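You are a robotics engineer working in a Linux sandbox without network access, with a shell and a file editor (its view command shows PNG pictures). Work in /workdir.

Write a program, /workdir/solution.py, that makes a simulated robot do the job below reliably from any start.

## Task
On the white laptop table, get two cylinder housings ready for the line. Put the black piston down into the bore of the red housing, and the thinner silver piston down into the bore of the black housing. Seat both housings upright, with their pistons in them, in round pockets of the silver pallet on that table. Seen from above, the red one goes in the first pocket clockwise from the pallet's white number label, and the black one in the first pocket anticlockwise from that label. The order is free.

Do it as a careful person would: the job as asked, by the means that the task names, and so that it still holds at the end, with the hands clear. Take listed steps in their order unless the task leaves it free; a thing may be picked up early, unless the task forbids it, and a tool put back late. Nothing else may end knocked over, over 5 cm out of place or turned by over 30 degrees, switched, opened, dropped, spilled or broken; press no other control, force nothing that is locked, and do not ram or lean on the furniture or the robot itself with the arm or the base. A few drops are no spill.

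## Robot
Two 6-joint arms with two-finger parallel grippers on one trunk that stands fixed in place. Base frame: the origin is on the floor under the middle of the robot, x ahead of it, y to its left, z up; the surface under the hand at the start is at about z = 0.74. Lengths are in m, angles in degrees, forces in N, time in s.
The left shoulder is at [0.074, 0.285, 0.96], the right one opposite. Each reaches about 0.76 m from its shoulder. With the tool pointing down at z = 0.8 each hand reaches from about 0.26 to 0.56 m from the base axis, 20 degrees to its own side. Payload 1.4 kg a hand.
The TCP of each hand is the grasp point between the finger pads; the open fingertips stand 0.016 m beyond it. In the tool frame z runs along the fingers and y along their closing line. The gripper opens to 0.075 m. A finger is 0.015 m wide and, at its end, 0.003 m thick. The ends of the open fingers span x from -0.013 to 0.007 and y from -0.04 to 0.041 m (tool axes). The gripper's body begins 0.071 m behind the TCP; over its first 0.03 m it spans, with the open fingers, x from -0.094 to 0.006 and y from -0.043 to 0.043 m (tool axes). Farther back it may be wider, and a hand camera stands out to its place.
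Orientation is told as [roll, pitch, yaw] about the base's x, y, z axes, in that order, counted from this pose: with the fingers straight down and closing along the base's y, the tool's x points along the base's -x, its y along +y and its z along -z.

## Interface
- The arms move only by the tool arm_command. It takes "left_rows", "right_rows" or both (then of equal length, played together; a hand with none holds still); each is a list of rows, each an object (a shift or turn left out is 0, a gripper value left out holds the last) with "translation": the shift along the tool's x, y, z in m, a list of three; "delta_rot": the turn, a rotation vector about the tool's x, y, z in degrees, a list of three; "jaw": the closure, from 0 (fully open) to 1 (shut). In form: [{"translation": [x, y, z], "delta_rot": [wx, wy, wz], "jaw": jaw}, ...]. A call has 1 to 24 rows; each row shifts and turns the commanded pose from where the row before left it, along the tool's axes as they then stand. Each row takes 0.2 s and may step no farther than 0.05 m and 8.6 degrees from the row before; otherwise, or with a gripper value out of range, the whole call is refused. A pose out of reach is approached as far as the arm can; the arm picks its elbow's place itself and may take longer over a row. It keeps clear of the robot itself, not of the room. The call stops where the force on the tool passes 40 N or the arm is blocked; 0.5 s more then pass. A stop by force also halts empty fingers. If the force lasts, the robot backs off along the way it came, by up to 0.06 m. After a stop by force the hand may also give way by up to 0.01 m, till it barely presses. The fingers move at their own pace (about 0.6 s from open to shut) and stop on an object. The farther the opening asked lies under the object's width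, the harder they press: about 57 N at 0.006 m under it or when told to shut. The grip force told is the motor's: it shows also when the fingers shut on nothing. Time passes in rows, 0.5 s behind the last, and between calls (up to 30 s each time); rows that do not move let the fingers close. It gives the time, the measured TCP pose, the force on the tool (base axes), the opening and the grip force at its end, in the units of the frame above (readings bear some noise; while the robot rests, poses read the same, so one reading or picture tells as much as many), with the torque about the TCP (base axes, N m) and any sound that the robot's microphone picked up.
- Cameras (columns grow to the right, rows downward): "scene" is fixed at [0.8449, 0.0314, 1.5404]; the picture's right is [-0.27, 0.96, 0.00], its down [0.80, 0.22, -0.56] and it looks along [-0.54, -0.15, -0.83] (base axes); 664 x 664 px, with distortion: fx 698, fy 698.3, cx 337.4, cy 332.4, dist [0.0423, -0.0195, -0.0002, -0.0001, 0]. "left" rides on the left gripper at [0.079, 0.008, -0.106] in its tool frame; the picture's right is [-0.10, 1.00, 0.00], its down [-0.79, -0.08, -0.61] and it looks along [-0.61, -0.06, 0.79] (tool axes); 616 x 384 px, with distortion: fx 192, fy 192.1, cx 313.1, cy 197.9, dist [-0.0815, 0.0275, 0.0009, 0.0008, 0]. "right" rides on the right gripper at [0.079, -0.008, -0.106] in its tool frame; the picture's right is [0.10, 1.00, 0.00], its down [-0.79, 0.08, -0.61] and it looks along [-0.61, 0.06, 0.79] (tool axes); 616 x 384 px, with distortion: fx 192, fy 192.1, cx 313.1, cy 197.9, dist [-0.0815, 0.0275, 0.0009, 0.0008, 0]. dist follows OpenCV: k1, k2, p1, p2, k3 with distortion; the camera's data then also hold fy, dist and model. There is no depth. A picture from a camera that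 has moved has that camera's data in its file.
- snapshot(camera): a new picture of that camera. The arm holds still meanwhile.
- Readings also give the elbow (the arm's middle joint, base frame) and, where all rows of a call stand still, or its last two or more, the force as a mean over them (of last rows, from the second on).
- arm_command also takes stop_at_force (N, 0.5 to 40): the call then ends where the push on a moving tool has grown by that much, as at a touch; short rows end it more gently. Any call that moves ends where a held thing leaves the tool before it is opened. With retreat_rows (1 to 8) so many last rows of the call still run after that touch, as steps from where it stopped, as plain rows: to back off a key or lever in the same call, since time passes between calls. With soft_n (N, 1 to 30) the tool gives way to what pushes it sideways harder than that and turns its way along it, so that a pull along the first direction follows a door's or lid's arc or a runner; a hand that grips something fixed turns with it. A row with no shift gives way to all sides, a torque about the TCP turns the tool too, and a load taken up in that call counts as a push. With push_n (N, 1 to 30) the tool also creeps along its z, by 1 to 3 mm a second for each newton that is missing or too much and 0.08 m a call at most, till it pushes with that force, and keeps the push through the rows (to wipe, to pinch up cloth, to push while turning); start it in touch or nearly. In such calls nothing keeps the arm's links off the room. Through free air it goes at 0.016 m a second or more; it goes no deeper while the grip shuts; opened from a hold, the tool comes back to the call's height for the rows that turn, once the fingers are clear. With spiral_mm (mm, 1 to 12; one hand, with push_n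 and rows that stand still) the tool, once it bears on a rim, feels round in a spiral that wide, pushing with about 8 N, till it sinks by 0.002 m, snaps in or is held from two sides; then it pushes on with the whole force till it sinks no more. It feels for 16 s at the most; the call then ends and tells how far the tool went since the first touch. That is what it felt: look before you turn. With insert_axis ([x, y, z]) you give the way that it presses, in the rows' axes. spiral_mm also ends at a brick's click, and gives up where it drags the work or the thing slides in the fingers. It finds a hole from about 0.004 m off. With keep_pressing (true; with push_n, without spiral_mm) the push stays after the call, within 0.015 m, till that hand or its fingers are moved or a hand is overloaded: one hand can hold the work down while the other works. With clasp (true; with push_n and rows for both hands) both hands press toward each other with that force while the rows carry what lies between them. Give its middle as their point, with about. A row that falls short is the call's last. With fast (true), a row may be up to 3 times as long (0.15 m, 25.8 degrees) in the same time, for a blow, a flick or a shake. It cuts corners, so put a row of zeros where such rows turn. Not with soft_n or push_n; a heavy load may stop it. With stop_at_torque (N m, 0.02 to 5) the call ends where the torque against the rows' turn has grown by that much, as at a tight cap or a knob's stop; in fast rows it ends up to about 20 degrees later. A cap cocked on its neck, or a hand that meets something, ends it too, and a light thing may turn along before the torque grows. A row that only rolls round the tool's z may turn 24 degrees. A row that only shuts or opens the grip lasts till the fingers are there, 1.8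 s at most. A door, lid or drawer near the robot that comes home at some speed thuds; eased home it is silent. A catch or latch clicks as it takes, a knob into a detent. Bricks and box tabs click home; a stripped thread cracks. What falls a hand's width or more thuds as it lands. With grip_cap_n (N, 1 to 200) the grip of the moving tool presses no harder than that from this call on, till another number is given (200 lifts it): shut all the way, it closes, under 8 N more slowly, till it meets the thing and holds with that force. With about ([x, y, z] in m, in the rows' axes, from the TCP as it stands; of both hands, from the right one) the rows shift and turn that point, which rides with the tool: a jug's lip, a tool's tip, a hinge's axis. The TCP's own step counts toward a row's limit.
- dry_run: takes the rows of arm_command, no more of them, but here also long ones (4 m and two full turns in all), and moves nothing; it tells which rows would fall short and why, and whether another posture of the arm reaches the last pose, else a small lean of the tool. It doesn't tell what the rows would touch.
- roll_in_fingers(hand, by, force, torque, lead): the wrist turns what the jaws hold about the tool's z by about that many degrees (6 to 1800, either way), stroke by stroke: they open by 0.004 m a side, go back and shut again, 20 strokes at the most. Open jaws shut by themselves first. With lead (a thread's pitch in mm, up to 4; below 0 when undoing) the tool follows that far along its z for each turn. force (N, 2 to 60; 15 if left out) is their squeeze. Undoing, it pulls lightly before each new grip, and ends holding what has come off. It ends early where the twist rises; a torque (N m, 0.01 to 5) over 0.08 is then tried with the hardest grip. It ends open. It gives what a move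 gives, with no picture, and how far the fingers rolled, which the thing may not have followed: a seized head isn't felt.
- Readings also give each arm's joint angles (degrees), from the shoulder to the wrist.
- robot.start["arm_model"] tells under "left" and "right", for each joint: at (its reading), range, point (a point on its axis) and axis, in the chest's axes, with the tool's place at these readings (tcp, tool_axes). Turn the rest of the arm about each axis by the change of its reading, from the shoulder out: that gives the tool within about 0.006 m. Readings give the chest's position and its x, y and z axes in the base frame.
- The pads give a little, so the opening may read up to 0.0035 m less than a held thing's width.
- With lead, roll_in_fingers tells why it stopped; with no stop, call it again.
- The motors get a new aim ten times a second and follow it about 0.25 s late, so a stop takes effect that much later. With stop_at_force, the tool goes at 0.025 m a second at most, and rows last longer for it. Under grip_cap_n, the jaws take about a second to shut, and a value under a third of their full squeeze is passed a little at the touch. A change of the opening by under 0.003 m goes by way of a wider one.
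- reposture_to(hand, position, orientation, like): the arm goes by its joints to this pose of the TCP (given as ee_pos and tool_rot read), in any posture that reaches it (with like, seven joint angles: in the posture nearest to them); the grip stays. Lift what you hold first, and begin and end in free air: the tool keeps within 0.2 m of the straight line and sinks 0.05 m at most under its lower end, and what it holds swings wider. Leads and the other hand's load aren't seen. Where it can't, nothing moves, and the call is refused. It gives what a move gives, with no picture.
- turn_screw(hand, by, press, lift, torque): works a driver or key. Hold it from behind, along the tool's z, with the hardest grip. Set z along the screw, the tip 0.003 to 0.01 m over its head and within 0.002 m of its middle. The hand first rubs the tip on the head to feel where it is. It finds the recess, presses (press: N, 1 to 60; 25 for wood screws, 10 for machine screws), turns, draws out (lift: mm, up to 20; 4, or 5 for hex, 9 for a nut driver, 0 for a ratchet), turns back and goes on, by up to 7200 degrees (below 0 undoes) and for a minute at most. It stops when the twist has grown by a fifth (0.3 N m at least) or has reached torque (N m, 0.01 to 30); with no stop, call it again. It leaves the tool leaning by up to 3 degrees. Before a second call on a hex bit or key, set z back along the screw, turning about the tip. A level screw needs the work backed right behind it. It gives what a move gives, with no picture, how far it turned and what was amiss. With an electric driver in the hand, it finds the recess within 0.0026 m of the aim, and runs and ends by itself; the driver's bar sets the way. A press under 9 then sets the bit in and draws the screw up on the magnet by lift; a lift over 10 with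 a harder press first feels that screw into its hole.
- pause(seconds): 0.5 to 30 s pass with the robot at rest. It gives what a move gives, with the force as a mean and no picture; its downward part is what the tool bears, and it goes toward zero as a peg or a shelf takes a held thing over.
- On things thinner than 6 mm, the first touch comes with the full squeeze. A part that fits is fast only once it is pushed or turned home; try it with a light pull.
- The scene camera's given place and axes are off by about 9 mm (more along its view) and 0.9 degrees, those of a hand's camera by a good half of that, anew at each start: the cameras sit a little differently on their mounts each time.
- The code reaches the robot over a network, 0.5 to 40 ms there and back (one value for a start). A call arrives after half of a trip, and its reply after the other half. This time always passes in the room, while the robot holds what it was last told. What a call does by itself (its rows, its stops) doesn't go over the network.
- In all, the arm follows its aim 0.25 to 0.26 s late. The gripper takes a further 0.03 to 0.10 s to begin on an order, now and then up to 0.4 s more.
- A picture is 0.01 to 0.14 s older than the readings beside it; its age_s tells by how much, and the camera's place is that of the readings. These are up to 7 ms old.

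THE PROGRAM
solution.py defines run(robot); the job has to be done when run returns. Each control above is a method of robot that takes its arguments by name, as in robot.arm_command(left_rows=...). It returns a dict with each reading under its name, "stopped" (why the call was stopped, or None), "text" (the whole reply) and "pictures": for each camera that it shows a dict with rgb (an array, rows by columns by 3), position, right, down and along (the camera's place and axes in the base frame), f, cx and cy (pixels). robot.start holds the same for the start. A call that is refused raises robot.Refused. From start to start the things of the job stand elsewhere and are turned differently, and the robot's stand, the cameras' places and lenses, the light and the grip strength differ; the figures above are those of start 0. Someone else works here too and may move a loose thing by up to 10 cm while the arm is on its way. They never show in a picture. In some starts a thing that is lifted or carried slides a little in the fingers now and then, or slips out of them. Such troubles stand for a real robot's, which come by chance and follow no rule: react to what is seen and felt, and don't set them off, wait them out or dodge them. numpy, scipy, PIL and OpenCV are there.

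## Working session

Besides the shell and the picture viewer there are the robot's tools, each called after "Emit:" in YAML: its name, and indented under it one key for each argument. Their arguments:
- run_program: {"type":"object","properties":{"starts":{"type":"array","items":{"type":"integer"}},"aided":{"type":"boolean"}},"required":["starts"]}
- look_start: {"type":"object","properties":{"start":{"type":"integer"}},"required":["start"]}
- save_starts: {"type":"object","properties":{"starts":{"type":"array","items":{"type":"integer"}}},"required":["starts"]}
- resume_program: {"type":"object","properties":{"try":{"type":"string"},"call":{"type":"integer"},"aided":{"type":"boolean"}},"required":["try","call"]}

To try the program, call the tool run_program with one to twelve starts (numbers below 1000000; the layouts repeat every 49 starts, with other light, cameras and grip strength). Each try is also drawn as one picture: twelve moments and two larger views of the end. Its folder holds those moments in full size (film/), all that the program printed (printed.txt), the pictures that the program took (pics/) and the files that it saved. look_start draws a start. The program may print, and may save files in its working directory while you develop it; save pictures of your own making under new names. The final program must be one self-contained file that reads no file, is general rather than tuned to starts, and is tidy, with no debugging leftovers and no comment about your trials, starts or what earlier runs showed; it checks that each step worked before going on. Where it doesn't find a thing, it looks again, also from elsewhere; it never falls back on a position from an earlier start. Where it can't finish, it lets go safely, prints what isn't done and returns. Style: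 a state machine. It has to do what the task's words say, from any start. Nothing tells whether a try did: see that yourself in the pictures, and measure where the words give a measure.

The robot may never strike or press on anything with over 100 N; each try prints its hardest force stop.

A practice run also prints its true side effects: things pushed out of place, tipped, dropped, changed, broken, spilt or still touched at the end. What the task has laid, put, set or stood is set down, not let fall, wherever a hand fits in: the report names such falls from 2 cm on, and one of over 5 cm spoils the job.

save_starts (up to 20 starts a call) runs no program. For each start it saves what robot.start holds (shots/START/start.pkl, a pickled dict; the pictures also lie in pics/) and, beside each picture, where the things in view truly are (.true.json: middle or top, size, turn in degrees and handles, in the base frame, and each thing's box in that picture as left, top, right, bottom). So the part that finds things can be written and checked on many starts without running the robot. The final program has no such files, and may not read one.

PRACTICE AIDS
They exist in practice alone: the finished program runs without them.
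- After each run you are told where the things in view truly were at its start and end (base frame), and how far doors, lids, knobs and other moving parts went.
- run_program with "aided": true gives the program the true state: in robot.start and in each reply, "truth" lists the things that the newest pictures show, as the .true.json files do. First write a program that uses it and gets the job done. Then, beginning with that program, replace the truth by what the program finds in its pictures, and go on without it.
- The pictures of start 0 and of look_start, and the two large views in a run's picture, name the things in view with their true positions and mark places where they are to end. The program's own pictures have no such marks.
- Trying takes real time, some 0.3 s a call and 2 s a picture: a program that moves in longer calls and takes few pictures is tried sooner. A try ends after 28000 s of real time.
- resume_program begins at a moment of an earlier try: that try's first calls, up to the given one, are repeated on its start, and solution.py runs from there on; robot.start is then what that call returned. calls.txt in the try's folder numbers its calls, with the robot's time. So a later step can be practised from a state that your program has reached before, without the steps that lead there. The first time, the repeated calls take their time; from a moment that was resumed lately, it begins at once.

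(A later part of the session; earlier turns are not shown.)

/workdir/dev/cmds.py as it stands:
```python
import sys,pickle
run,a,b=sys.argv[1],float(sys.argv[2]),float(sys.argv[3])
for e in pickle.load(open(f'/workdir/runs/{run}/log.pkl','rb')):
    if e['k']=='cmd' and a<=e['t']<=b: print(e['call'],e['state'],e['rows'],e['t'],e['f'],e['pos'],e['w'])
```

```bash
cd /workdir/dev; cat src/70_job.py
```

```text
# ---------------------------------------------------------------- the job

JOB = (RED_HOUSING, BLACK_HOUSING, BLACK_PISTON, SILVER_PISTON)
PARKED = np.array([30, -25, 95, 70, 0, 0]) * DEG
# The distance, lean and roll of each look at the pallet.
CALIBRATION_LOOKS = ((0.27, 0, 0), (0.21, 25, 30), (0.17, 5, -20), (0.24, 35, -30), (0.2, -10, 40), (0.3, 15, 0))
# Places in the cell's frame; the views of them together cover the table.
LOOKOUTS = np.array([(110, 80), (-20, -70), (-130, -90), (300, 40), (120, 300), (310, 260), (260, -200),
                     (-120, 330)]) * MM
SEEK = {FAR: 25 * MM, NEAR: 8 * MM, AT_PART: 4 * MM}                 # how far around a part is sought from each stop
HOVER = np.array([0, 20 * MM, 0])
# Where a part's foot is when it has landed well: least and most ahead, most above.
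LANDED = {"housing": (-16 * MM, 0, 6.5 * MM), "piston": (-11 * MM, -1 * MM, 2.5 * MM)}
IN_BORE = -4 * MM                                                    # how far a piston's foot must sink from there
AT_FAR_WALL = {1: 2 * MM, -1: -1.5 * MM}                             # how far ahead it then reads, going out or in
INSPECTIONS = ((20, 0), (40, 0), (20, 45), (20, -45))                # lean, and bearing aside
IN_PLANE = (SWING, WRIST_YAW, ROLL)                                  # the joints that rest during a slide
LID_TIPPED, LID_TOLERANCE = 78 * DEG, 4 * DEG                        # tipped so, the laptop's lid overhangs no part
VISITS_A_PART = {"choose": 24, "search": 36, "examine": 10, "grip": 8, "recover": 8, None: 16}
MOST_STATES = 600
TROUBLES = (Interrupted, ValueError, cv2.error)                      # a move cut short, or a fit that breaks down


class Job:
    """The state machine: each state is a method that returns the next state, or None at the end."""

    def __init__(self, robot):
        self.robot, self.world = robot, World()
        self.arms = [Arm(robot, side) for side in ("right", "left")]
        self.scene_pose = None
        self.part = self.grasp = self.hold = self.step = None
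        self.visits, self.outlooks = Counter(), Counter()
        self.examined, self.confirmed, self.given_up = {}, set(), set()
        self.way_out = []
        self.margin = 20 * MM
        self.tried_at = None                        # where the pallet stood when the held part failed to go in
        self.lodged = None                          # how far off its place the end of a stuck piston is
        self.lid_home = self.lid_goal = None        # the angles at which the laptop's lid was found and is wished

    def run(self):
        state = self.survey
        for _ in range(MOST_STATES):
            name = state.__name__
            self.visits[name, self.part] += 1
            if self.visits[name, self.part] > VISITS_A_PART.get(name, VISITS_A_PART[None]):
                state = self.give_up
            try:
                state = state()
            except TROUBLES as reason:
                print(f"{name}: {reason}")
                state = self.recover
            if state is None:
                break
        self.finish()

    # ------------------------------------------------------------ means that the states share

    @property
    def planner(self):
        return Planner(self.arm, self.world)

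    @property
    def observer(self):
        return Observer(self.arm, self.world)

    @property
    def load(self):
        return np.zeros((0, 4)) if self.hold is None else load_spheres(self.part, self.hold)

    @property
    def held(self):
        return [] if self.hold is None else [(self.part, self.arm.tool @ self.hold)]

    @property
    def detour(self):
        """What it costs to set the part down for a new grip; more with each time."""
        return DETOUR_COST * (1 + self.visits["put_aside", self.part])

    @property
    def progress(self):
        """How far ahead of and above its hole the held part's foot is."""
        return self.step.progress((self.arm.tool @ self.hold)[:3, 3], self.planner.entry(self.part))

    def has_part(self):
        return -4.5 * MM < self.arm.width - self.part.grip_width < 3 * MM

    @property
    def well_known(self):
        """Whether this arm has examined the part where it now stands."""
        return self.examined.get(self.part) is self.arm

    @property
    def lid_to_swing(self):
        """Whether the laptop's lid is not as it is wished, and there are tries left."""
        amiss = self.lid_goal is not None and abs(self.world.laptop.angle - self.lid_goal) > LID_TOLERANCE
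        return amiss and self.visits["sight_lid", self.part] < 6

    def go(self, goal):
        """Travel to a posture round all that is in the way; if the arm is stopped, the way out leads a little back."""
        arm = self.arm
        postures = self.planner.way(goal, self.margin if arm.calibrated else 45 * MM, self.load)
        if postures is None:
            arm.stopped_at.append(goal)
            raise Interrupted("no clear way")
        try:
            arm.travel(postures, 0.6)
        except Interrupted:
            reached = length(postures - arm.joints).argmin()
            self.way_out = [tool_pose(arm.base, posture) for posture in postures[:reached][::-1][:2]]
            raise

    def go_to_see(self, place, distance, lean, roll=0.0, side=0.0):
        """Take the hand's camera to where it sees a place; whether there is such a posture."""
        margin = self.margin if self.arm.calibrated else 45 * MM
        posture = self.planner.viewpoint(place, distance, lean, roll, side, margin, self.load)
        if posture is not None:
            self.go(posture)
        return posture is not None

    def withdraw(self):
        """Take the hand back out the way it came in."""
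        while self.way_out:
            self.arm.move(self.way_out.pop(0), 0.4)

    def back_off(self):
        """Withdraw the hand, and move it a little up, or up and in toward the shoulder, if it is more at ease there."""
        arm = self.arm
        self.withdraw()
        inward, up = np.array([(0, 0), (0, 20), (12, 20), (25, 20), (25, 0)]).T * MM
        tools = shifted(arm.tool, np.outer(up, Z) - np.outer(inward, heading(arm.joints[SWING])))
        costs = self.planner.strain(solve_joints(arm.base, tools), arm.width, (self.margin,) * 2, load=self.load)
        arm.move(tools[np.argmin(costs + 40 * inward)], in_air=False)
        arm.anchor()

    def park(self):
        self.go(parked(self.arm) + self.arm.offsets[:6])

    def change_to(self, arm):
        if arm is not self.arm:
            self.park()
            self.arm = arm

    def change_to_nearer(self, place):
        usable = [arm for arm in self.arms if arm is self.arm or (arm.calibrated and self.hold is None)]
        self.change_to(min(usable, key=lambda arm: length(place - arm.base) + 0.1 * (arm is not self.arm)))

    def scene_view(self):
        picture = self.robot.snapshot(camera="scene")["pictures"]["scene"]
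        return View(picture, camera_pose(picture) if self.scene_pose is None else self.scene_pose)

    def next_outlook(self, thing, place):
        """One more view in which to seek a thing, each time from somewhere else.

        With it come the middle and half the size of the square to search, and the least merit of a find.
        """
        rounds, number = divmod(self.outlooks[thing], 3 + len(LOOKOUTS))
        self.outlooks[thing] += 1
        if number == 2 or (number < 2 and place is None):
            self.park()
            return self.scene_view(), carry(self.world.cell, Cell.work_middle), 0.45, POSSIBLE
        if number > 2:
            place = carry(self.world.cell, [*LOOKOUTS[number - 3], 0.01])
        if number > 0:
            self.change_to_nearer(place)
            self.go_to_see(place, 0.22, (10 + 15 * rounds) * DEG)
        return self.arm.look().without(self.held), place, 0.14, LIKELY if rounds else SURE

    def slide_tool(self, step):
        """The tool's pose for a step of the slide, but not so deep that the fingertips enter the hole."""
        ahead, up, share = step
        deepest = max(finger_height(self.hold) - 2 * MM, 7.5 * MM)
        return self.step.tool(self.hold, self.planner.entry(self.part), (ahead, max(up, -deepest), share))

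    def press(self, steps, pace):
        """Play steps of the slide; the progress that it has then made."""
        self.arm.travel([self.arm.posture(self.slide_tool(step)) for step in steps], pace, IN_PLANE, in_air=False)
        return self.progress

    def leave(self, state):
        """Lift the held part well clear of its hole before going on to a state."""
        self.arm.rise(max(30 * MM - self.progress[1], 5 * MM))
        return state

    def note_loose(self, pose):
        """Note that the part has left the hand, and where it is."""
        self.world.parts[self.part], self.hold = pose, None
        self.confirmed.clear()

    def note_placed(self):
        """Note that the part should now be in its place, which is still to be seen."""
        self.note_loose(self.world.seat(self.part))
        self.world.placed.add(self.part)

    # ------------------------------------------------------------ the states

    def survey(self):
        """Draw both arms back, then find the furniture, the pallet and the parts in the scene camera's picture."""
        for arm in self.arms:
            arm.travel([parked(arm)], 0.8, in_air=False)
            arm.anchor()
        view = self.scene_view()
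        fit = search_cell(view)
        if fit.support < 0.28:
            return self.survey
        middle = fit.pose @ frame(Cell.work_middle)
        self.world.cell = levelled(middle, TABLE_Z) @ frame(-Cell.work_middle)
        self.scene_pose = view.pose = levelled(middle, TABLE_Z) @ inverse(middle) @ view.pose
        centre = carry(self.world.cell, Cell.work_middle)
        fit = search_pallet(view, centre, 0.4)
        if fit.support > PALLET_SUPPORT:
            self.world.move_pallet(fit.pose)
        for least, part in itertools.product((SURE, POSSIBLE), PARTS):
            if part not in self.world.parts:
                discover(view, self.world, part, centre, 0.4, least)
        return self.choose

    def choose(self):
        """Take up the next part that can be taken: housings first, found before unfound, the farther pocket first."""
        world = self.world
        if world.pallet is None:
            return self.find_pallet
        waiting = [part for part in JOB if part not in world.placed | self.given_up
                   and (part.kind == "housing" or world.housing_for[part] in world.placed)]
        waiting.sort(key=lambda part: (part.kind, part not in world.parts,
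                                       -length(world.seat(part)[:2, 3] - self.arm.base[:2])))
        unchecked = [part for part in JOB[::-1] if part in world.placed - self.confirmed - self.given_up
                     and world.housing_for.get(part, part) in world.placed]
        if not waiting and not unchecked:
            self.part, self.lid_goal = None, self.lid_home
        if self.lid_to_swing:
            return self.sight_lid
        if not waiting:
            self.part = unchecked[0] if unchecked else None
            return self.inspect if unchecked else None
        for part in waiting:
            self.part = part
            state = self.plan_grasp() if part in world.parts else self.search
            if state:
                break
        return (state or self.search) if self.arm.calibrated else self.calibrate

    def plan_grasp(self):
        """Plan the grasp, with the other arm if that does much better; the state that follows, if there is one."""
        world, part = self.world, self.part
        other, = (arm for arm in self.arms if arm is not self.arm)
        by_lid = self.lid_goal is None and world.lid_zone().distance(world.parts[part][:3, 3]) < 40 * MM
        bent_too = self.well_known and not by_lid
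        self.grasp = self.planner.grasp(part, self.detour, bent_too)
        if self.grasp.cost > 4:
            grasp = Planner(other, world).grasp(part, self.detour, bent_too and self.grasp.cost == np.inf)
            if grasp.cost + 2 < self.grasp.cost:
                self.change_to(other)
                self.grasp = grasp
        lying = part.kind == "housing" and abs(world.parts[part][2, 2]) < 0.7
        end_in_doubt = lying and part not in world.ends_told and self.visits["examine", part] < 4
        if end_in_doubt or (self.grasp.cost > HARD_GRASP and not self.well_known):
            return self.examine
        if by_lid and (self.grasp.cost > RISKY_GRASP or len(world.failed_grips[part]) > 1):
            return self.tip_lid
        return self.approach if np.isfinite(self.grasp.cost) else None

    def calibrate(self):
        """Learn how the camera sits on the hand from the fingers, and the joints' offsets from views of the pallet."""
        arm, pallet, mounted, looks = self.arm, self.world.pallet, False, 0
        arm.set_opening(FULL_OPEN)
        for distance, lean, roll in CALIBRATION_LOOKS:
            if not self.go_to_see(pallet[:3, 3], distance, lean * DEG, roll * DEG):
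                continue
            view = arm.look()
            mounted = mounted or arm.find_mount(view)
            fit = search_pallet(view.without(self.world.on_pallet().items()), pallet[:3, 3], 0.06)
            if mounted and fit.support > PALLET_SUPPORT:
                arm.correct(view, fit, pallet, WHOLE_POSE, PALLET_NOISE)
                looks += 1
            if looks == 3:
                arm.keep_calibration()
                self.world.trunk = frame(arm.base - arm.shoulder)
                return self.choose
        self.outlooks[Pallet] = 2
        return self.find_pallet

    def find_pallet(self):
        """Look once more for the pallet, which is not where it was thought to be."""
        pallet = self.world.pallet
        self.outlooks[Pallet] = max(self.outlooks[Pallet], 1)
        view, centre, half, _ = self.next_outlook(Pallet, None if pallet is None else pallet[:3, 3])
        fit = search_pallet(view, centre, half)
        if fit.support < PALLET_SUPPORT:
            return self.find_pallet
        self.world.move_pallet(fit.pose)
        self.outlooks[Pallet] = 0
        if self.hold is None:
            return self.choose
        return self.carry if self.visits["find_pallet", self.part] % 3 else self.put_aside

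    def search(self):
        """Look once more for a part that is not where it was thought to be."""
        self.examined.pop(self.part, None)
        if self.outlooks[self.part] == 3 + len(LOOKOUTS):
            if self.lid_goal is None and self.arm.calibrated:
                return self.tip_lid
            self.world.false_finds[self.part].clear()
        pose = self.world.parts.get(self.part)
        view, centre, half, least = self.next_outlook(self.part, None if pose is None else self.part.middle(pose))
        return self.choose if discover(view, self.world, self.part, centre, half, least) else self.search
< truncated lines 307-319 >
...return self.examine if len(failures) % 4 else self.missed()

    def examine(self):
        """Look at a part that is hard to take, and at what stands round it; at a lying one, along its axis."""
        part, pose = self.part, self.world.parts[self.part]
        middle, lying = part.middle(pose), abs(pose[2, 2]) < 0.7
        along = (bearing(pose[:3, 2]) - bearing(middle - self.arm.base) + 90 * DEG) % np.pi - 90 * DEG
        lean = min(28 + 7 * self.visits["examine", part], 50) if lying else 10
        self.go_to_see(middle, 0.18, lean * DEG, side=lying * along)
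        view = self.arm.look()
        if not self.observer.part(view, part, SEEK[FAR], anew=True):
            return self.missed()
        self.observer.neighbours(view, part)
        self.observer.laptop(view)
        self.examined[part] = self.arm
        return self.choose

    def approach(self):
        """Bring the open fingers round the part, looking at it again from each stop."""
        arm, part, parts = self.arm, self.part, self.world.parts
        planned = parts[part]
        arm.set_opening(OPENING[part.kind])
        self.go(arm.posture(self.grasp.tool(part, planned, FAR)))
        for stop, half in SEEK.items():
            if stop != FAR:
                self.way_out = [self.grasp.tool(part, parts[part], earlier) for earlier in reversed(range(stop))]
                arm.move(self.grasp.tool(part, parts[part], stop))
            view = arm.look()
            seen = self.observer.part(view, part, half, stop == FAR, PLACE if self.well_known else HEIGHT)
            if seen is False and stop == FAR and not self.well_known:
                return self.missed()
            trusted = self.well_known and self.visits["examine", part] >= 3
            if not (seen or trusted or (seen is None and stop != FAR)):
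                return self.failed()
            if stop == FAR:
                self.observer.neighbours(view, part)
                if not self.planner.still_suits(self.grasp, part, planned):
                    self.examined.pop(part, None)
                    return self.choose
                arm.home_in(self.grasp.tool(part, parts[part], FAR), (4 if self.well_known else 8) * MM)
        arm.home_in(self.grasp.tool(part, parts[part]), 2.5 * MM)
        return self.grip

    def grip(self):
        """Close the fingers; their opening tells whether they have the part."""
        arm, part = self.arm, self.part
        self.examined.pop(part, None)
        self.world.handled.add(part)
        arm.set_opening(0)
        if not self.has_part():
            arm.set_opening(OPENING[part.kind])
            return self.failed()
        self.hold = squared_up(part, inverse(arm.tool) @ self.world.parts.pop(part))
        self.outlooks[part], self.tried_at = 0, None
        return self.lift

    def lift(self):
        self.withdraw()
        self.hold = self.observer.hold(self.arm.look(), self.part, self.hold)
        return self.carry

    def carry(self):
        """Take the part to just over its place, if it can be slid in as it is held."""
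        if not self.has_part():
            return self.recover
        self.step = self.planner.onward(self.part, self.hold, self.detour)
        if not isinstance(self.step, Slide):
            return self.put_aside
        self.go(self.arm.posture(self.slide_tool(SLIDES[self.part.kind][0] + HOVER)))
        return self.align

    def align(self):
        """Come down to the start of the slide, looking at the held part and at its hole in the same pictures."""
        arm, part, first = self.arm, self.part, SLIDES[self.part.kind][0]
        for step in (first + HOVER, first):
            before = self.slide_tool(step)
            arm.home_in(before, 4 * MM)
            if not self.has_part():
                return self.recover
            view = arm.look()
            self.hold = self.observer.hold(view, part, self.hold)
            if not self.observer.pallet(view, self.held):
                return self.leave(self.find_pallet)
            if self.tried_at is not None and length(self.world.pallet[:3, 3] - self.tried_at) > 6 * MM:
                return self.leave(self.put_aside)       # held as it is, the part pushes the pallet along
            if part.kind == "piston" and not self.observer.housing(view, self.world.housing_for[part], self.held):
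                self.world.placed.discard(self.world.housing_for[part])
                return self.leave(self.put_aside)
            change = twist_between(before, self.slide_tool(step))
            if length(change[:3]) > 10 * MM or length(change[3:]) > 7 * DEG:
                return self.leave(self.carry)
        arm.home_in(self.slide_tool(first), 3 * MM)
        arm.nudge(self.hold[:3, 3], self.planner.entry(part), heading(self.step.plane + 90 * DEG))
        return self.land

    def land(self):
        """Lower the tilted part till it bears on the near rim of its hole."""
        least, most, highest = LANDED[self.part.kind]
        for deeper in (0, 3 * MM, 6 * MM):
            ahead, above = self.press([SLIDES[self.part.kind][1] - [0, deeper, 0]], 0.1)
            if above < highest:
                return self.slide if least < ahead < most or above < highest - 3.5 * MM else self.leave(self.align)
        return self.leave(self.align)

    def slide(self):
        """Slide the part into its hole and set it straight; a piston must then have sunk into the bore."""
        part = self.part
        *_, middle, far_wall, home = SLIDES[part.kind]
        inside = IN_BORE + np.clip(self.progress[1], -3 * MM, 0)
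        for farther in np.outer([0, 4 * MM, 8 * MM], X):
            ahead, above = self.press([far_wall + farther] if farther.any() else [middle, far_wall], 0.06)
            if above < inside or ahead > AT_FAR_WALL[np.sign(self.step.tilt)]:
                break
        _, at_home = self.press([home + farther], 0.2)
        sunk = min(above, at_home) < inside and at_home < inside + 1.5 * MM
        if not self.has_part():
            return self.recover
        if part.kind == "piston" and not sunk:
            self.tried_at = self.world.pallet[:3, 3]
            return self.leave(self.align if self.visits["slide", part] % 3 else self.put_aside)
        return self.release

    def release(self):
        """Let go of the part in its hole and lift the hand off it."""
        arm, opening = self.arm, RELEASE[self.part.kind]
        arm.set_opening(opening)
        self.note_placed()
        for _ in range(3):
            if self.part.kind == "piston" and arm.width < opening - 0.3 * MM:
                arm.set_opening(arm.width - MM)     # the fingertips are in the bore and would lift the housing
                arm.rise(6 * MM)
                arm.set_opening(opening)
        arm.rise(35 * MM)
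        return self.inspect

    def inspect(self):
        """Look at the part's pocket: the housing must be down in it, and the piston down in the housing."""
        world, part = self.world, self.part
        housing = world.housing_for.get(part, part)
        seating, piston_down, sights = 0, part == housing, []
        for lean, side in INSPECTIONS:
            self.go_to_see(carry(world.seat(housing), 0.5 * housing.height * Z), 0.15, lean * DEG, side=side * DEG)
            view = self.arm.look()
            if not self.observer.pallet(view):
                return self.find_pallet
            score, elsewhere = self.observer.seating(view, housing)
            seating += score
            facing = right_way_up(view, housing, world.seat(housing))
            if part == housing and score > 0 and facing is not None and facing[2, 2] < 0:
                seating, elsewhere = -1, facing
            if seating > 0.25 and self.observer.housing(view, housing):
                piston_down = piston_down or self.observer.piston_seated(view, part)
                if piston_down:
                    self.confirmed |= {part, housing}
                    return self.choose
                sights.append((view, world.seat(part)))
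            if seating < -0.7:
                break
        astray = part if seating > 0.25 else housing
        print(f"the {astray} is not seated")
        world.placed.discard(astray)
        if astray != part:
            world.parts.pop(part, None)
        if astray == housing and elsewhere is not None:
            world.parts[housing] = elsewhere
            return self.choose
        self.part = astray
        self.lodged = lodged(part, sights) if astray != housing and len(sights) > 2 else None
        return self.search if self.lodged is None or self.visits["straighten", part] > 3 else self.straighten

    def straighten(self):
        """Pinch the end of a piston that is stuck aslant in its bore, and bring it over the middle."""
        arm, part, world = self.arm, self.part, self.world
        pinch = self.planner.pinch(part, shifted(world.seat(part), self.lodged))
        if pinch.cost == np.inf:
            return self.search
        arm.set_opening(OPENING[part.kind])
        self.go(arm.posture(pinch.tool(part, shifted(world.seat(part), self.lodged), FAR)))
        for stop in (NEAR, AT_PART):
            if not self.observer.pallet(arm.look()):
                return self.find_pallet
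            arm.move(pinch.tool(part, shifted(world.seat(part), self.lodged), stop), 0.2, stop == NEAR)
        arm.set_opening(0)
        if self.has_part():
            arm.move(shifted(arm.tool, -self.lodged * [1, 1, 0]), 0.1, in_air=False)
        return self.release

    def put_aside(self):
        """Set the held part down on the table, where it can be gripped anew."""
        arm, part = self.arm, self.part
        down = self.planner.set_down(part, self.hold)
        if down is None:
            raise Interrupted("no room on the table")
        tool = down.pose @ inverse(self.hold)
        self.go(arm.posture(shifted(tool, 40 * MM * Z)))
        arm.move(shifted(tool, 20 * MM * Z))
        arm.move(shifted(tool, -5 * MM * Z), 0.12, in_air=False)
        axis = Z if tilt_of(down.pose) < 45 * DEG else down.pose[:3, 2]
        arm.set_opening(OPENING[part.kind])
        self.note_loose(part.resting(part.middle(down.pose), axis, TABLE_Z))
        arm.rise(35 * MM)
        return self.choose

    def tip_lid(self):
        """For a part that the laptop's lid shields or may hide: have the lid tipped forward, if it can be put back."""
        self.change_to_nearer(self.world.screen_at(0.12))
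        angle = self.world.laptop.angle
        both_ways = self.planner.stroke(angle, LID_TIPPED) and self.planner.stroke(LID_TIPPED, angle)
        self.lid_goal = LID_TIPPED if both_ways else angle
        self.outlooks[self.part] = 0
        self.world.failed_grips.clear()
        self.examined.clear()
        return self.choose

    def sight_lid(self):
        """Look at the laptop's screen, to learn whether the lid stands as is wished."""
        self.change_to_nearer(self.world.screen_at(0.12))
        for along, lean in ((0.12, 50), (0.06, 40), (0.18, 45)):
            self.go_to_see(self.world.screen_at(along), 0.26, lean * DEG)
            if self.observer.lid(self.arm.look()):
                self.lid_home = self.lid_home or self.world.laptop.angle
                return self.swing_lid if self.lid_to_swing else self.choose
        return self.choose

    def swing_lid(self):
        """Put the open fingers astride the top of the laptop's lid and swing it, as far as the arm's readings say."""
        arm, cell, start, goal = self.arm, self.world.cell, self.world.laptop.angle, self.lid_goal
        stroke, way = self.planner.stroke(start, goal), np.sign(goal - start)
        if stroke is None:
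            return self.choose
        aim = start - way * LID_PLAY
        arm.set_opening(FULL_OPEN)
        self.go(arm.posture(stroke.tool(cell, aim, STAND_OFFS[FAR])))
        try:
            arm.move(stroke.tool(cell, aim))
            for _ in range(4):
                missing = goal - stroke.angle(cell, arm.tool)
                if way * missing < DEG:
                    break
                aims = np.linspace(aim, aim + missing, int(abs(missing) / (3 * DEG)) + 2)
                arm.travel([arm.posture(stroke.tool(cell, aim)) for aim in aims[1:]], 0.2, in_air=False)
                aim = aims[-1]
        finally:
            reached = start + way * max(way * (stroke.angle(cell, arm.tool) - start), 0)
            self.world.laptop = Laptop(reached)
            self.way_out = [stroke.tool(cell, reached - way * LID_PLAY, clear) for clear in (0, STAND_OFFS[FAR])]
        self.withdraw()
        return self.sight_lid

    def recover(self):
        """After a move that ended early: see whether the part is still held, draw back and keep farther off things."""
        arm, part = self.arm, self.part
        if self.world.cell is None:
            return self.survey
        with contextlib.suppress(Interrupted):
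            arm.anchor()
        if self.hold is not None and not self.has_part():
            print(f"the {part} has slipped out")
            place = part.middle(arm.tool @ self.hold)
            if length((place - self.world.seat(part)[:3, 3])[:2]) < 20 * MM:
                self.note_placed()
            else:
                self.note_loose(part.resting(place, Z, self.world.floor_at(place) or TABLE_Z))
            self.back_off()
            return self.inspect if part in self.world.placed else self.search
        if self.hold is None and self.way_out and part in JOB:
            arm.set_opening(max(OPENING[part.kind], arm.width))
        self.margin = min(self.margin + 5 * MM, 35 * MM)
        self.back_off()
        return self.choose if self.hold is None else self.carry

    def give_up(self):
        """Leave the part, on the table if it is in the hand, and go on with the others."""
        if self.world.pallet is None or self.part in self.given_up | {None}:
            return None
        self.given_up.add(self.part)
        self.visits.clear()
        return self.choose if self.hold is None else self.put_aside

    def finish(self):
        """Let go of what is still held, draw the arm back and say what is not done."""
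        for action in [self.put_aside] * (self.hold is not None) + [self.park] * (self.world.cell is not None):
            try:
                action()
            except TROUBLES as reason:
                print(f"{action.__name__}: {reason}")
        for part in JOB:
            if part not in self.world.placed:
                print(f"Not done: the {part} is not in its place.")
        if self.lid_home and abs(self.world.laptop.angle - self.lid_home) > LID_TOLERANCE:
            print("Not done: the laptop's lid is not back as it was.")
        if self.world.placed.issuperset(JOB):
            print("Done: both housings are in their pockets, each with its piston.")


def parked(arm):
    return PARKED * [np.sign(arm.shoulder[1]), 1, 1, 1, 1, 1]


def run(robot):
    Job(robot).run()
```

```bash
cd /workdir/dev; cat src/00_head.py src/10_kinematics.py src/40_arm.py
```

```text
"""Put two pistons into their cylinder housings and seat the housings in the pallet.

Lengths are in metres and angles in radians. Poses are 4 x 4 matrices in the base frame.
"""
import contextlib
import copy
import functools
import itertools
import operator
from collections import Counter, defaultdict
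from dataclasses import dataclass, replace

import cv2
import numpy as np
from scipy import sparse
from scipy.linalg import block_diag
from scipy.sparse.csgraph import dijkstra
from scipy.spatial.transform import Rotation

DEG = np.pi / 180
MM = 0.001
X, Y, Z = np.eye(3)
TABLE_Z = 0.74


# ---------------------------------------------------------------- geometry

def turn(vector):
    """Rotation matrix of a rotation vector, or of each of a list of them."""
    return Rotation.from_rotvec(np.array(vector, float)).as_matrix()


def turn_of(rotation):
    """Rotation vector of a rotation matrix."""
    return cv2.Rodrigues(np.ascontiguousarray(rotation))[0].ravel()


def frame(origin=(0, 0, 0), rotation=np.eye(3)):
    """A pose, or an array of them."""
    pose = np.zeros(np.broadcast_shapes(np.shape(origin)[:-1], np.shape(rotation)[:-2]) + (4, 4))
    pose[..., :3, :3], pose[..., :3, 3], pose[..., 3, 3] = rotation, origin, 1
    return pose


def inverse(pose):
    return frame(-pose[:3, 3] @ pose[:3, :3], pose[:3, :3].T)


def carry(pose, points):
    """Points given in the frame `pose`, in the frame that `pose` is given in."""
    return np.asarray(points) @ pose[:3, :3].T + pose[:3, 3]


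def shifted(pose, shift):
    return frame(pose[..., :3, 3] + shift, pose[..., :3, :3])


def twisted(pose, twist):
    """The pose shifted by twist[:3] and turned about its own origin by twist[3:]."""
    return frame(pose[..., :3, 3] + twist[..., :3], turn(twist[..., 3:]) @ pose[..., :3, :3])


def twist_between(start, end):
    return np.r_[end[:3, 3] - start[:3, 3], turn_of(end[:3, :3] @ start[:3, :3].T)]


def between(start, end, share):
    """The pose at a share of the straight way from one pose to another, or an array of such poses."""
    turning = Rotation.from_matrix(end[..., :3, :3] @ start[..., :3, :3].swapaxes(-1, -2)).as_rotvec()
    return twisted(start, share * np.concatenate([(end - start)[..., :3, 3], turning], -1))


def length(vectors):
    return np.linalg.norm(vectors, axis=-1)


def unit(vectors):
    return vectors / np.maximum(length(vectors), 1e-12)[..., None]


def heading(angle):
    return np.stack([np.cos(angle), np.sin(angle), 0 * angle], -1)


def angle_between(a, b):
    return np.arccos(np.clip(np.sum(unit(a) * unit(b), -1), -1, 1))


def bearing(vector):
    return np.arctan2(vector[..., 1], vector[..., 0])


def levelled(pose, z):
    """The level pose at height z that has this pose's place and heading."""
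    return frame([*pose[:2, 3], z], turn(bearing(pose[:2, 0]) * Z))


def upright_to(axis):
    """The shortest rotation that takes z to an axis."""
    return turn(heading(bearing(axis) + 90 * DEG) * angle_between(Z, axis))


def tilt_of(pose):
    return angle_between(pose[:3, 2], Z)


def grid(*axes):
    return np.stack(np.meshgrid(*axes, indexing="ij"), -1).reshape(-1, len(axes))


def span(half, step):
    count = int(round(half / step))
    return np.arange(-count, count + 1) * step
# ---------------------------------------------------------------- kinematics
# Joints are counted as on the right arm: swing, shoulder, elbow, wrist pitch, wrist yaw, roll.

SHOULDER_OUT, SHOULDER_Z = 0.02, 0.96
UPPER_ARM = 0.264
FOREARM = np.array([0.245, 0.0, 0.06])
WRIST_LINK = 0.074
TCP_FROM_WRIST = np.array([0.044, 0.0, 0.1663])
TOOL_AT_HOME = turn(90 * DEG * Y)
TOOL_DOWN = np.diag([-1.0, 1.0, -1.0])
JOINT_LOW = np.array([-140, -85, 28, -86, -80, -116]) * DEG
JOINT_HIGH = np.array([140, 115, 170, 86, 80, 116]) * DEG
# The last stretch before each limit, and the cost of using it up. A straight elbow is weak along the arm.
JOINT_ZONE = np.array([15, 15, 32, 18, 15, 15]) * DEG
JOINT_COST = np.array([3, 3, 6, 3, 3, 2])


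def turns(axis, angles):
    """Rotation matrices about a coordinate axis, for any array of angles."""
    skew = np.cross(np.eye(3), axis)
    angles = np.asarray(angles)[..., None, None]
    return np.eye(3) + np.sin(angles) * skew + (1 - np.cos(angles)) * (skew @ skew)


def link_frames(base, joints):
    """(origin, axes) of the six joints and of the tool; joints may be an array of postures."""
    swing, shoulder, elbow, pitch, yaw, roll = np.moveaxis(joints, -1, 0)
    steps = [(np.zeros(3), Z, swing), (SHOULDER_OUT * X, Y, shoulder), (UPPER_ARM * Z, Y, elbow - 90 * DEG),
             (FOREARM, Y, pitch), (WRIST_LINK * X, -Z, yaw), (np.zeros(3), X, roll)]
    origin, axes, links = base, np.eye(3), []
    for offset, axis, angle in steps:
        origin = origin + axes @ offset
        axes = axes @ turns(axis, angle)
        links.append((origin, axes))
    axes = axes @ TOOL_AT_HOME
    return links + [(origin + axes @ TCP_FROM_WRIST, axes)]


def tool_pose(base, joints):
    return frame(*link_frames(base, joints)[-1])


def jacobian(base, joints, point):
    """Shift and turn of a point that rides with the tool, per unit turn of each joint."""
    links = link_frames(base, joints)
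    axes = [rotation @ axis for (_, rotation), axis in zip(links, (Z, Y, Y, Y, -Z, X))]
    return np.array([np.r_[np.cross(axis, point - origin), axis] for (origin, _), axis in zip(links, axes)]).T


def solve_joints(base, poses, stretch=False):
    """Elbow-up joint angles for a tool pose or an array of them; where the arm is too short, nan or stretched out."""
    rotation = poses[..., :3, :3]
    wrist = poses[..., :3, 3] - rotation @ TCP_FROM_WRIST - base
    swing = np.arctan2(wrist[..., 1], wrist[..., 0])
    rest = turns(Z, -swing) @ rotation @ TOOL_AT_HOME.T
    slope = np.arctan2(-rest[..., 2, 0], rest[..., 0, 0])
    yaw = -np.arcsin(np.clip(rest[..., 1, 0], -1, 1))
    roll = np.arctan2(-rest[..., 1, 2], rest[..., 1, 1])
    out = length(wrist[..., :2]) - SHOULDER_OUT - WRIST_LINK * np.cos(slope)
    up = wrist[..., 2] + WRIST_LINK * np.sin(slope)
    forearm = length(FOREARM)
    cosine = (out ** 2 + up ** 2 - UPPER_ARM ** 2 - forearm ** 2) / (2 * UPPER_ARM * forearm)
    bend = np.arccos(np.clip(cosine, -1, 1) if stretch else np.where(np.abs(cosine) <= 1, cosine, np.nan))
    shoulder = np.arctan2(out, up) - np.arctan2(forearm * np.sin(bend), UPPER_ARM + forearm * np.cos(bend))
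    elbow = bend + np.arctan2(FOREARM[2], FOREARM[0])
    return np.stack([swing, shoulder, elbow, slope - shoulder - elbow + 90 * DEG, yaw, roll], -1)


def joint_strain(joints):
    """Cost of a posture for coming near the joints' limits; infinite where it is out of reach."""
    room = np.nan_to_num(np.minimum(joints - JOINT_LOW, JOINT_HIGH - joints), nan=-1.0)
    return np.where(room.min(-1) > 0, (1 - room / JOINT_ZONE).clip(0) ** 2 @ JOINT_COST, np.inf)


def tool_axes(azimuth, lean, roll):
    """Tool pointing down, rolled about its fingers, then leant so that they point toward `azimuth`."""
    return turns(Z, azimuth) @ turns(Y, -np.asarray(lean)) @ TOOL_DOWN @ turns(Z, roll)
# ---------------------------------------------------------------- one arm

FULL_OPEN = 0.075
GRIP_FORCE = 30
ROW_SHIFT, ROW_TURN, ROWS_A_CALL = 0.04, 8 * DEG, 24
STICTION = np.array([0.22, 0.7, 0.6, 0.4, 0.3, 0.25]) * DEG     # how far a joint trails its aim
OFFSET_DRIFT, DRIFT_SPAN = 1 * DEG, 50 * DEG                    # how much the offsets change, over how far a move
MOST_DROOP, MOST_SHORTFALL = 1.5 * DEG, 25 * MM                 # of a joint and of the tool, with nothing in the way
SWING, SHOULDER, WRIST_YAW, ROLL = 0, 1, 4, 5


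class Interrupted(Exception):
    """A move ended early: the arm met something, fell short or lost what it held."""


class Arm:
    """Moves one arm and keeps an estimate of how its true pose differs from the readings.

    `offsets` holds what is to be added to the six joint readings and to the x and y of the shoulder, `doubt` their
    covariance. They change with the posture, so away from the last picture they fall back to their usual values.
    """

    def __init__(self, robot, side):
        self.robot, self.side = robot, side
        self.shoulder = np.array([*robot.start["arm_model"][side]["point"][0][:2], SHOULDER_Z])
        self.take(robot.start)
        self.aim, self.droop = self.read.copy(), np.zeros(6)
        self.mount = inverse(tool_pose(self.shoulder, self.read)) @ camera_pose(robot.start["pictures"][side])
        self.offsets = np.zeros(8)
        self.doubt = np.diag([3 * DEG] * 6 + [0.015] * 2) ** 2
        self.usual_offsets, self.usual_doubt = self.offsets, self.doubt
        self.calibrated = False
        self.last_seen_at = self.read
        self.stopped_at = []

    def take(self, reply):
        roll, pitch, yaw = np.radians(reply[self.side + "_tool_rot"])
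        rotation = turn(yaw * Z) @ turn(pitch * Y) @ turn(roll * X) @ TOOL_DOWN
        self.read = solve_joints(self.shoulder, frame(reply[self.side + "_ee_pos"], rotation), stretch=True)
        self.width, self.told_joints = reply[self.side + "_width"], list(reply[self.side + "_joint angles"])

    @property
    def base(self):
        return self.shoulder + [*self.offsets[6:], 0]

    @property
    def joints(self):
        return self.read + self.offsets[:6]

    @property
    def tool(self):
        return tool_pose(self.base, self.joints)

    def posture(self, tool):
        """Joint angles for a pose of the tool, or for the nearest that the stretched arm reaches."""
        joints = solve_joints(self.base, tool, stretch=True)
        return np.clip(joints - self.offsets[:6], JOINT_LOW, JOINT_HIGH) + self.offsets[:6]

    def call(self, control, **arguments):
        try:
            reply = control(**arguments)
        except self.robot.Refused as refusal:
            raise Interrupted(str(refusal)) from refusal
        self.take(reply)
        if reply["stopped"] or "out of reach" in reply["text"]:
            self.aim = self.read
            self.stopped_at.append(self.joints)
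            raise Interrupted(reply["stopped"] or "out of reach")

    def play(self, rows, **options):
        self.call(self.robot.arm_command, **{self.side + "_rows": rows}, **options)

    def anchor(self):
        """Command the tool's present pose outright. Rows count from the commanded pose, which a stop leaves unknown."""
        aim = np.clip(self.read + self.droop, JOINT_LOW, JOINT_HIGH)
        pose = tool_pose(self.shoulder, aim)
        angles = Rotation.from_matrix(pose[:3, :3] @ TOOL_DOWN.T).as_euler("xyz", degrees=True)
        self.call(self.robot.reposture_to, hand=self.side, position=pose[:3, 3].tolist(), orientation=angles.tolist(),
                  like=self.told_joints)
        self.aim = aim

    def command(self, aims):
        """Play joint aims, one a row."""
        for first in range(0, len(aims), ROWS_A_CALL):
            batch = aims[first:first + ROWS_A_CALL]
            poses = [tool_pose(self.shoulder, aim) for aim in [self.aim, *batch]]
            steps = [inverse(before) @ after for before, after in zip(poses, poses[1:])]
            self.play([{"translation": step[:3, 3].tolist(), "delta_rot": (turn_of(step[:3, :3]) / DEG).tolist()}
                       for step in steps])
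            self.aim = batch[-1]

    def rows_to(self, start, end, pace):
        """Joint aims on the straight line between two postures, in steps that a row may take."""
        for count in itertools.count(1):
            aims = np.linspace(start, end, count + 1)
            origins, axes = link_frames(self.shoulder, aims)[-1]
            cosines = (np.sum(axes[1:] * axes[:-1], (1, 2)) - 1) / 2
            if length(np.diff(origins, axis=0)).max() <= pace * ROW_SHIFT and cosines.min() >= np.cos(pace * ROW_TURN):
                return list(aims[1:])

    def travel(self, postures, pace, frozen=(), in_air=True):
        """Go through true postures, aiming past each by what the joints' friction holds back.

        In free air, what is missing at the end tells how far the joints droop there.
        """
        aims, start = [self.aim], self.joints
        for before, posture in zip([start, *postures], postures):
            aim = posture - self.offsets[:6] + self.droop + STICTION * np.tanh((posture - before) / (0.15 * DEG))
            aim[list(frozen)] = (self.read + self.droop)[list(frozen)]
            aims += self.rows_to(aims[-1], aim, pace)
        self.command(aims[1:])
        if in_air:
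            if length((tool_pose(self.base, postures[-1]) - self.tool)[:3, 3]) > MOST_SHORTFALL:
                self.stopped_at.append(self.joints)
                raise Interrupted("something holds the arm back")
            moved = np.abs(postures[-1] - start) > 0.5 * DEG
            self.droop = (self.droop + 0.6 * moved * (postures[-1] - self.joints)).clip(-MOST_DROOP, MOST_DROOP)

    def move(self, tool, pace=0.3, in_air=True):
        """Take the tool to a pose nearby on a straight line."""
        start = self.tool
        shares = np.linspace(0, 1, int(length((tool - start)[:3, 3]) / 0.015) + 2)[1:]
        self.travel([self.posture(between(start, tool, share)) for share in shares], pace, in_air=in_air)

    def home_in(self, tool, tolerance):
        """Move to a pose nearby, and once or twice again if the tool comes to rest off it."""
        for _ in range(3):
            if length(tool[:3, 3] - self.tool[:3, 3]) > tolerance:
                self.move(tool, 0.25)

    def rise(self, height):
        self.move(shifted(self.tool, height * Z), in_air=False)

    def nudge(self, point, goal, direction):
        """Bring a point of the tool frame level with a goal along one direction, by shaking a single joint."""
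        at_rest = self.read + self.droop
        for _ in range(4):
            place = carry(self.tool, point)
            error = (goal - place) @ direction
            if abs(error) < 0.4 * MM:
                break
            joint = WRIST_YAW if abs(error) < 4 * MM else SWING
            step = error / (jacobian(self.base, self.joints, place)[:3, joint] @ direction)
            at_rest[joint] = self.read[joint] + self.droop[joint] + step
            swings = np.sign(step) * STICTION[joint] * np.array([3, -2.6, 2.3, -1.9, 1.6, -1.2, 0])
            self.command(list(at_rest + np.outer(swings, np.eye(6)[joint])))

    def set_opening(self, opening):
        """Ease the joints' strain, so that nothing jerks, then move the fingers and wait for them."""
        self.command(self.rows_to(self.aim, self.read + self.droop, 0.5))
        row = {"jaw": float(np.clip(1 - opening / FULL_OPEN, 0, 1))}
        for _ in range(5):
            before = self.width
            self.play([row], grip_cap_n=GRIP_FORCE)
            if abs(self.width - opening) < 1.5 * MM or abs(self.width - before) < 0.4 * MM:
                break

    def keep_calibration(self):
        self.usual_offsets, self.usual_doubt = self.offsets, self.doubt + np.diag([OFFSET_DRIFT] * 6 + [0, 0]) ** 2
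        self.calibrated = True

    def look(self):
        picture = self.robot.snapshot(camera=self.side)["pictures"][self.side]
        moved = length((self.read - self.last_seen_at) * [1, 1, 1, 1, 1, 0.5]) + 2 * DEG
        if self.calibrated:
            kept = np.exp(-0.5 * (moved / DRIFT_SPAN) ** 2)
            self.offsets = kept * self.offsets + (1 - kept) * self.usual_offsets
            self.doubt = kept ** 2 * self.doubt + (1 - kept ** 2) * self.usual_doubt
        else:
            self.doubt = self.doubt + np.diag([OFFSET_DRIFT * moved / DRIFT_SPAN] * 6 + [0, 0]) ** 2
        self.last_seen_at = self.read
        view = View(picture, self.tool @ self.mount)
        Fingers(self.width).hide(view, self.tool)
        return view

    def would_show(self, points, opening):
        """Whether points of the tool frame would be in the hand's picture, with the fingers at this opening."""
        view = View(self.robot.start["pictures"][self.side], self.mount)
        Fingers(opening).hide(view, frame())
        return view.shows(view.project(points), 12)

    def correct(self, view, fit, truth, known, noise):
        """Improve the offsets by a fit whose true pose is known in some components of its twist.

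        The view is moved with the arm, and the fit's pose is returned as it then stands.
        """
        seen = inverse(view.pose) @ fit.pose
        slopes = np.c_[jacobian(self.base, self.joints, fit.pose[:3, 3]), np.eye(6, 2)][known]
        spread = slopes @ self.doubt @ slopes.T + (fit.covariance + np.diag(noise) ** 2)[np.ix_(known, known)]
        gain = self.doubt @ slopes.T @ np.linalg.inv(spread)
        self.offsets = self.offsets + gain @ twist_between(fit.pose, truth)[known]
        self.doubt = self.doubt - gain @ slopes @ self.doubt
        view.pose = self.tool @ self.mount
        return view.pose @ seen

    def find_mount(self, view):
        """Place the camera on the hand from where it sees the open fingers; whether they were clear."""
        fingers, bare = Fingers(self.width), copy.copy(view)
        bare.pose, bare.hidden = self.mount, 0 * view.hidden
        shifts = grid(span(0.016, MM), span(0.016, MM), span(0.012, 3 * MM)) @ self.mount[:3, :3].T
        guess, _ = best_shift(bare, fingers, frame(), shifts)
        fit = fit_outline(bare, fingers, guess, [0.01] * 3 + [0.3 * DEG] * 3, reach=3)
        if fit.support < 0.55:
            return False
        self.mount = inverse(fit.pose) @ self.mount
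        view.pose, view.hidden = self.tool @ self.mount, bare.hidden
        fingers.hide(view, self.tool)
        return True
```

```bash
cd /workdir/dev; python cmds.py 050_start514 143 166; ls ../runs/050_start514 ../runs/050_start514/film
```

```text
109 inspect 3 143.5 [2.3, 0.8, 0.7] [0.4732, -0.0624, 0.8451] 0.0123
111 approach 1 145.7 [-2.4, -2.6, -0.1] [0.4716, -0.0631, 0.8444] 0.0123
112 approach 1 146.6 [-3.3, -2.8, -0.7] [0.4717, -0.0629, 0.8444] 0.0245
113 approach 13 149.7 [-4.9, -0.7, 0.5] [0.6896, -0.1408, 0.8262] 0.0245
115 approach 2 151.2 [-10.1, -1.4, 1.6] [0.6999, -0.142, 0.824] 0.0245
116 approach 3 152.3 [-13.7, -3.6, 3.1] [0.7189, -0.1359, 0.8006] 0.0245
118 approach 2 153.3 [-10.1, -2.0, 2.3] [0.7282, -0.1358, 0.7809] 0.0245
120 approach 2 154.3 [8.8, 2.2, -2.6] [0.7255, -0.139, 0.776] 0.0245
121 approach 1 155.0 [10.8, 2.5, -2.9] [0.7255, -0.1381, 0.7778] 0.0245
122 approach 1 155.8 [14.4, 3.3, -4.9] [0.7296, -0.1371, 0.788] 0.0245
123 grip 1 156.5 [-5.9, -1.3, 0.3] [0.7289, -0.1369, 0.7866] 0.0245
124 grip 1 157.8 [12.1, 3.0, -2.4] [0.732, -0.1361, 0.7909] 0.0
126 recover 1 159.3 [2.9, 1.0, -1.8] [0.7317, -0.1383, 0.7891] 0.0
127 recover 1 160.2 [6.7, 0.7, -0.6] [0.7317, -0.1376, 0.7892] 0.0238
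128 recover 2 161.1 [11.7, 3.3, -2.4] [0.7105, -0.1405, 0.8037] 0.0238
129 recover 3 162.3 [7.9, 2.8, -1.4] [0.6905, -0.1465, 0.8265] 0.0238
130 recover 3 163.4 [-0.7, 0.3, -2.7] [0.6909, -0.1472, 0.8468] 0.0238
132 approach 1 165.3 [-0.5, 0.5, -1.6] [0.6911, -0.1473, 0.8457] 0.0238
../runs/050_start514:
calls.txt
film
film.png
log.pkl
log.txt
pics
printed.txt
solution.py

../runs/050_start514/film:
00_0s.png
01_22s.png
02_53s.png
03_77s.png
04_99s.png
05_124s.png
06_163s.png
07_203s.png
08_262s.png
09_312s.png
10_404s.png
11_473s.png
```

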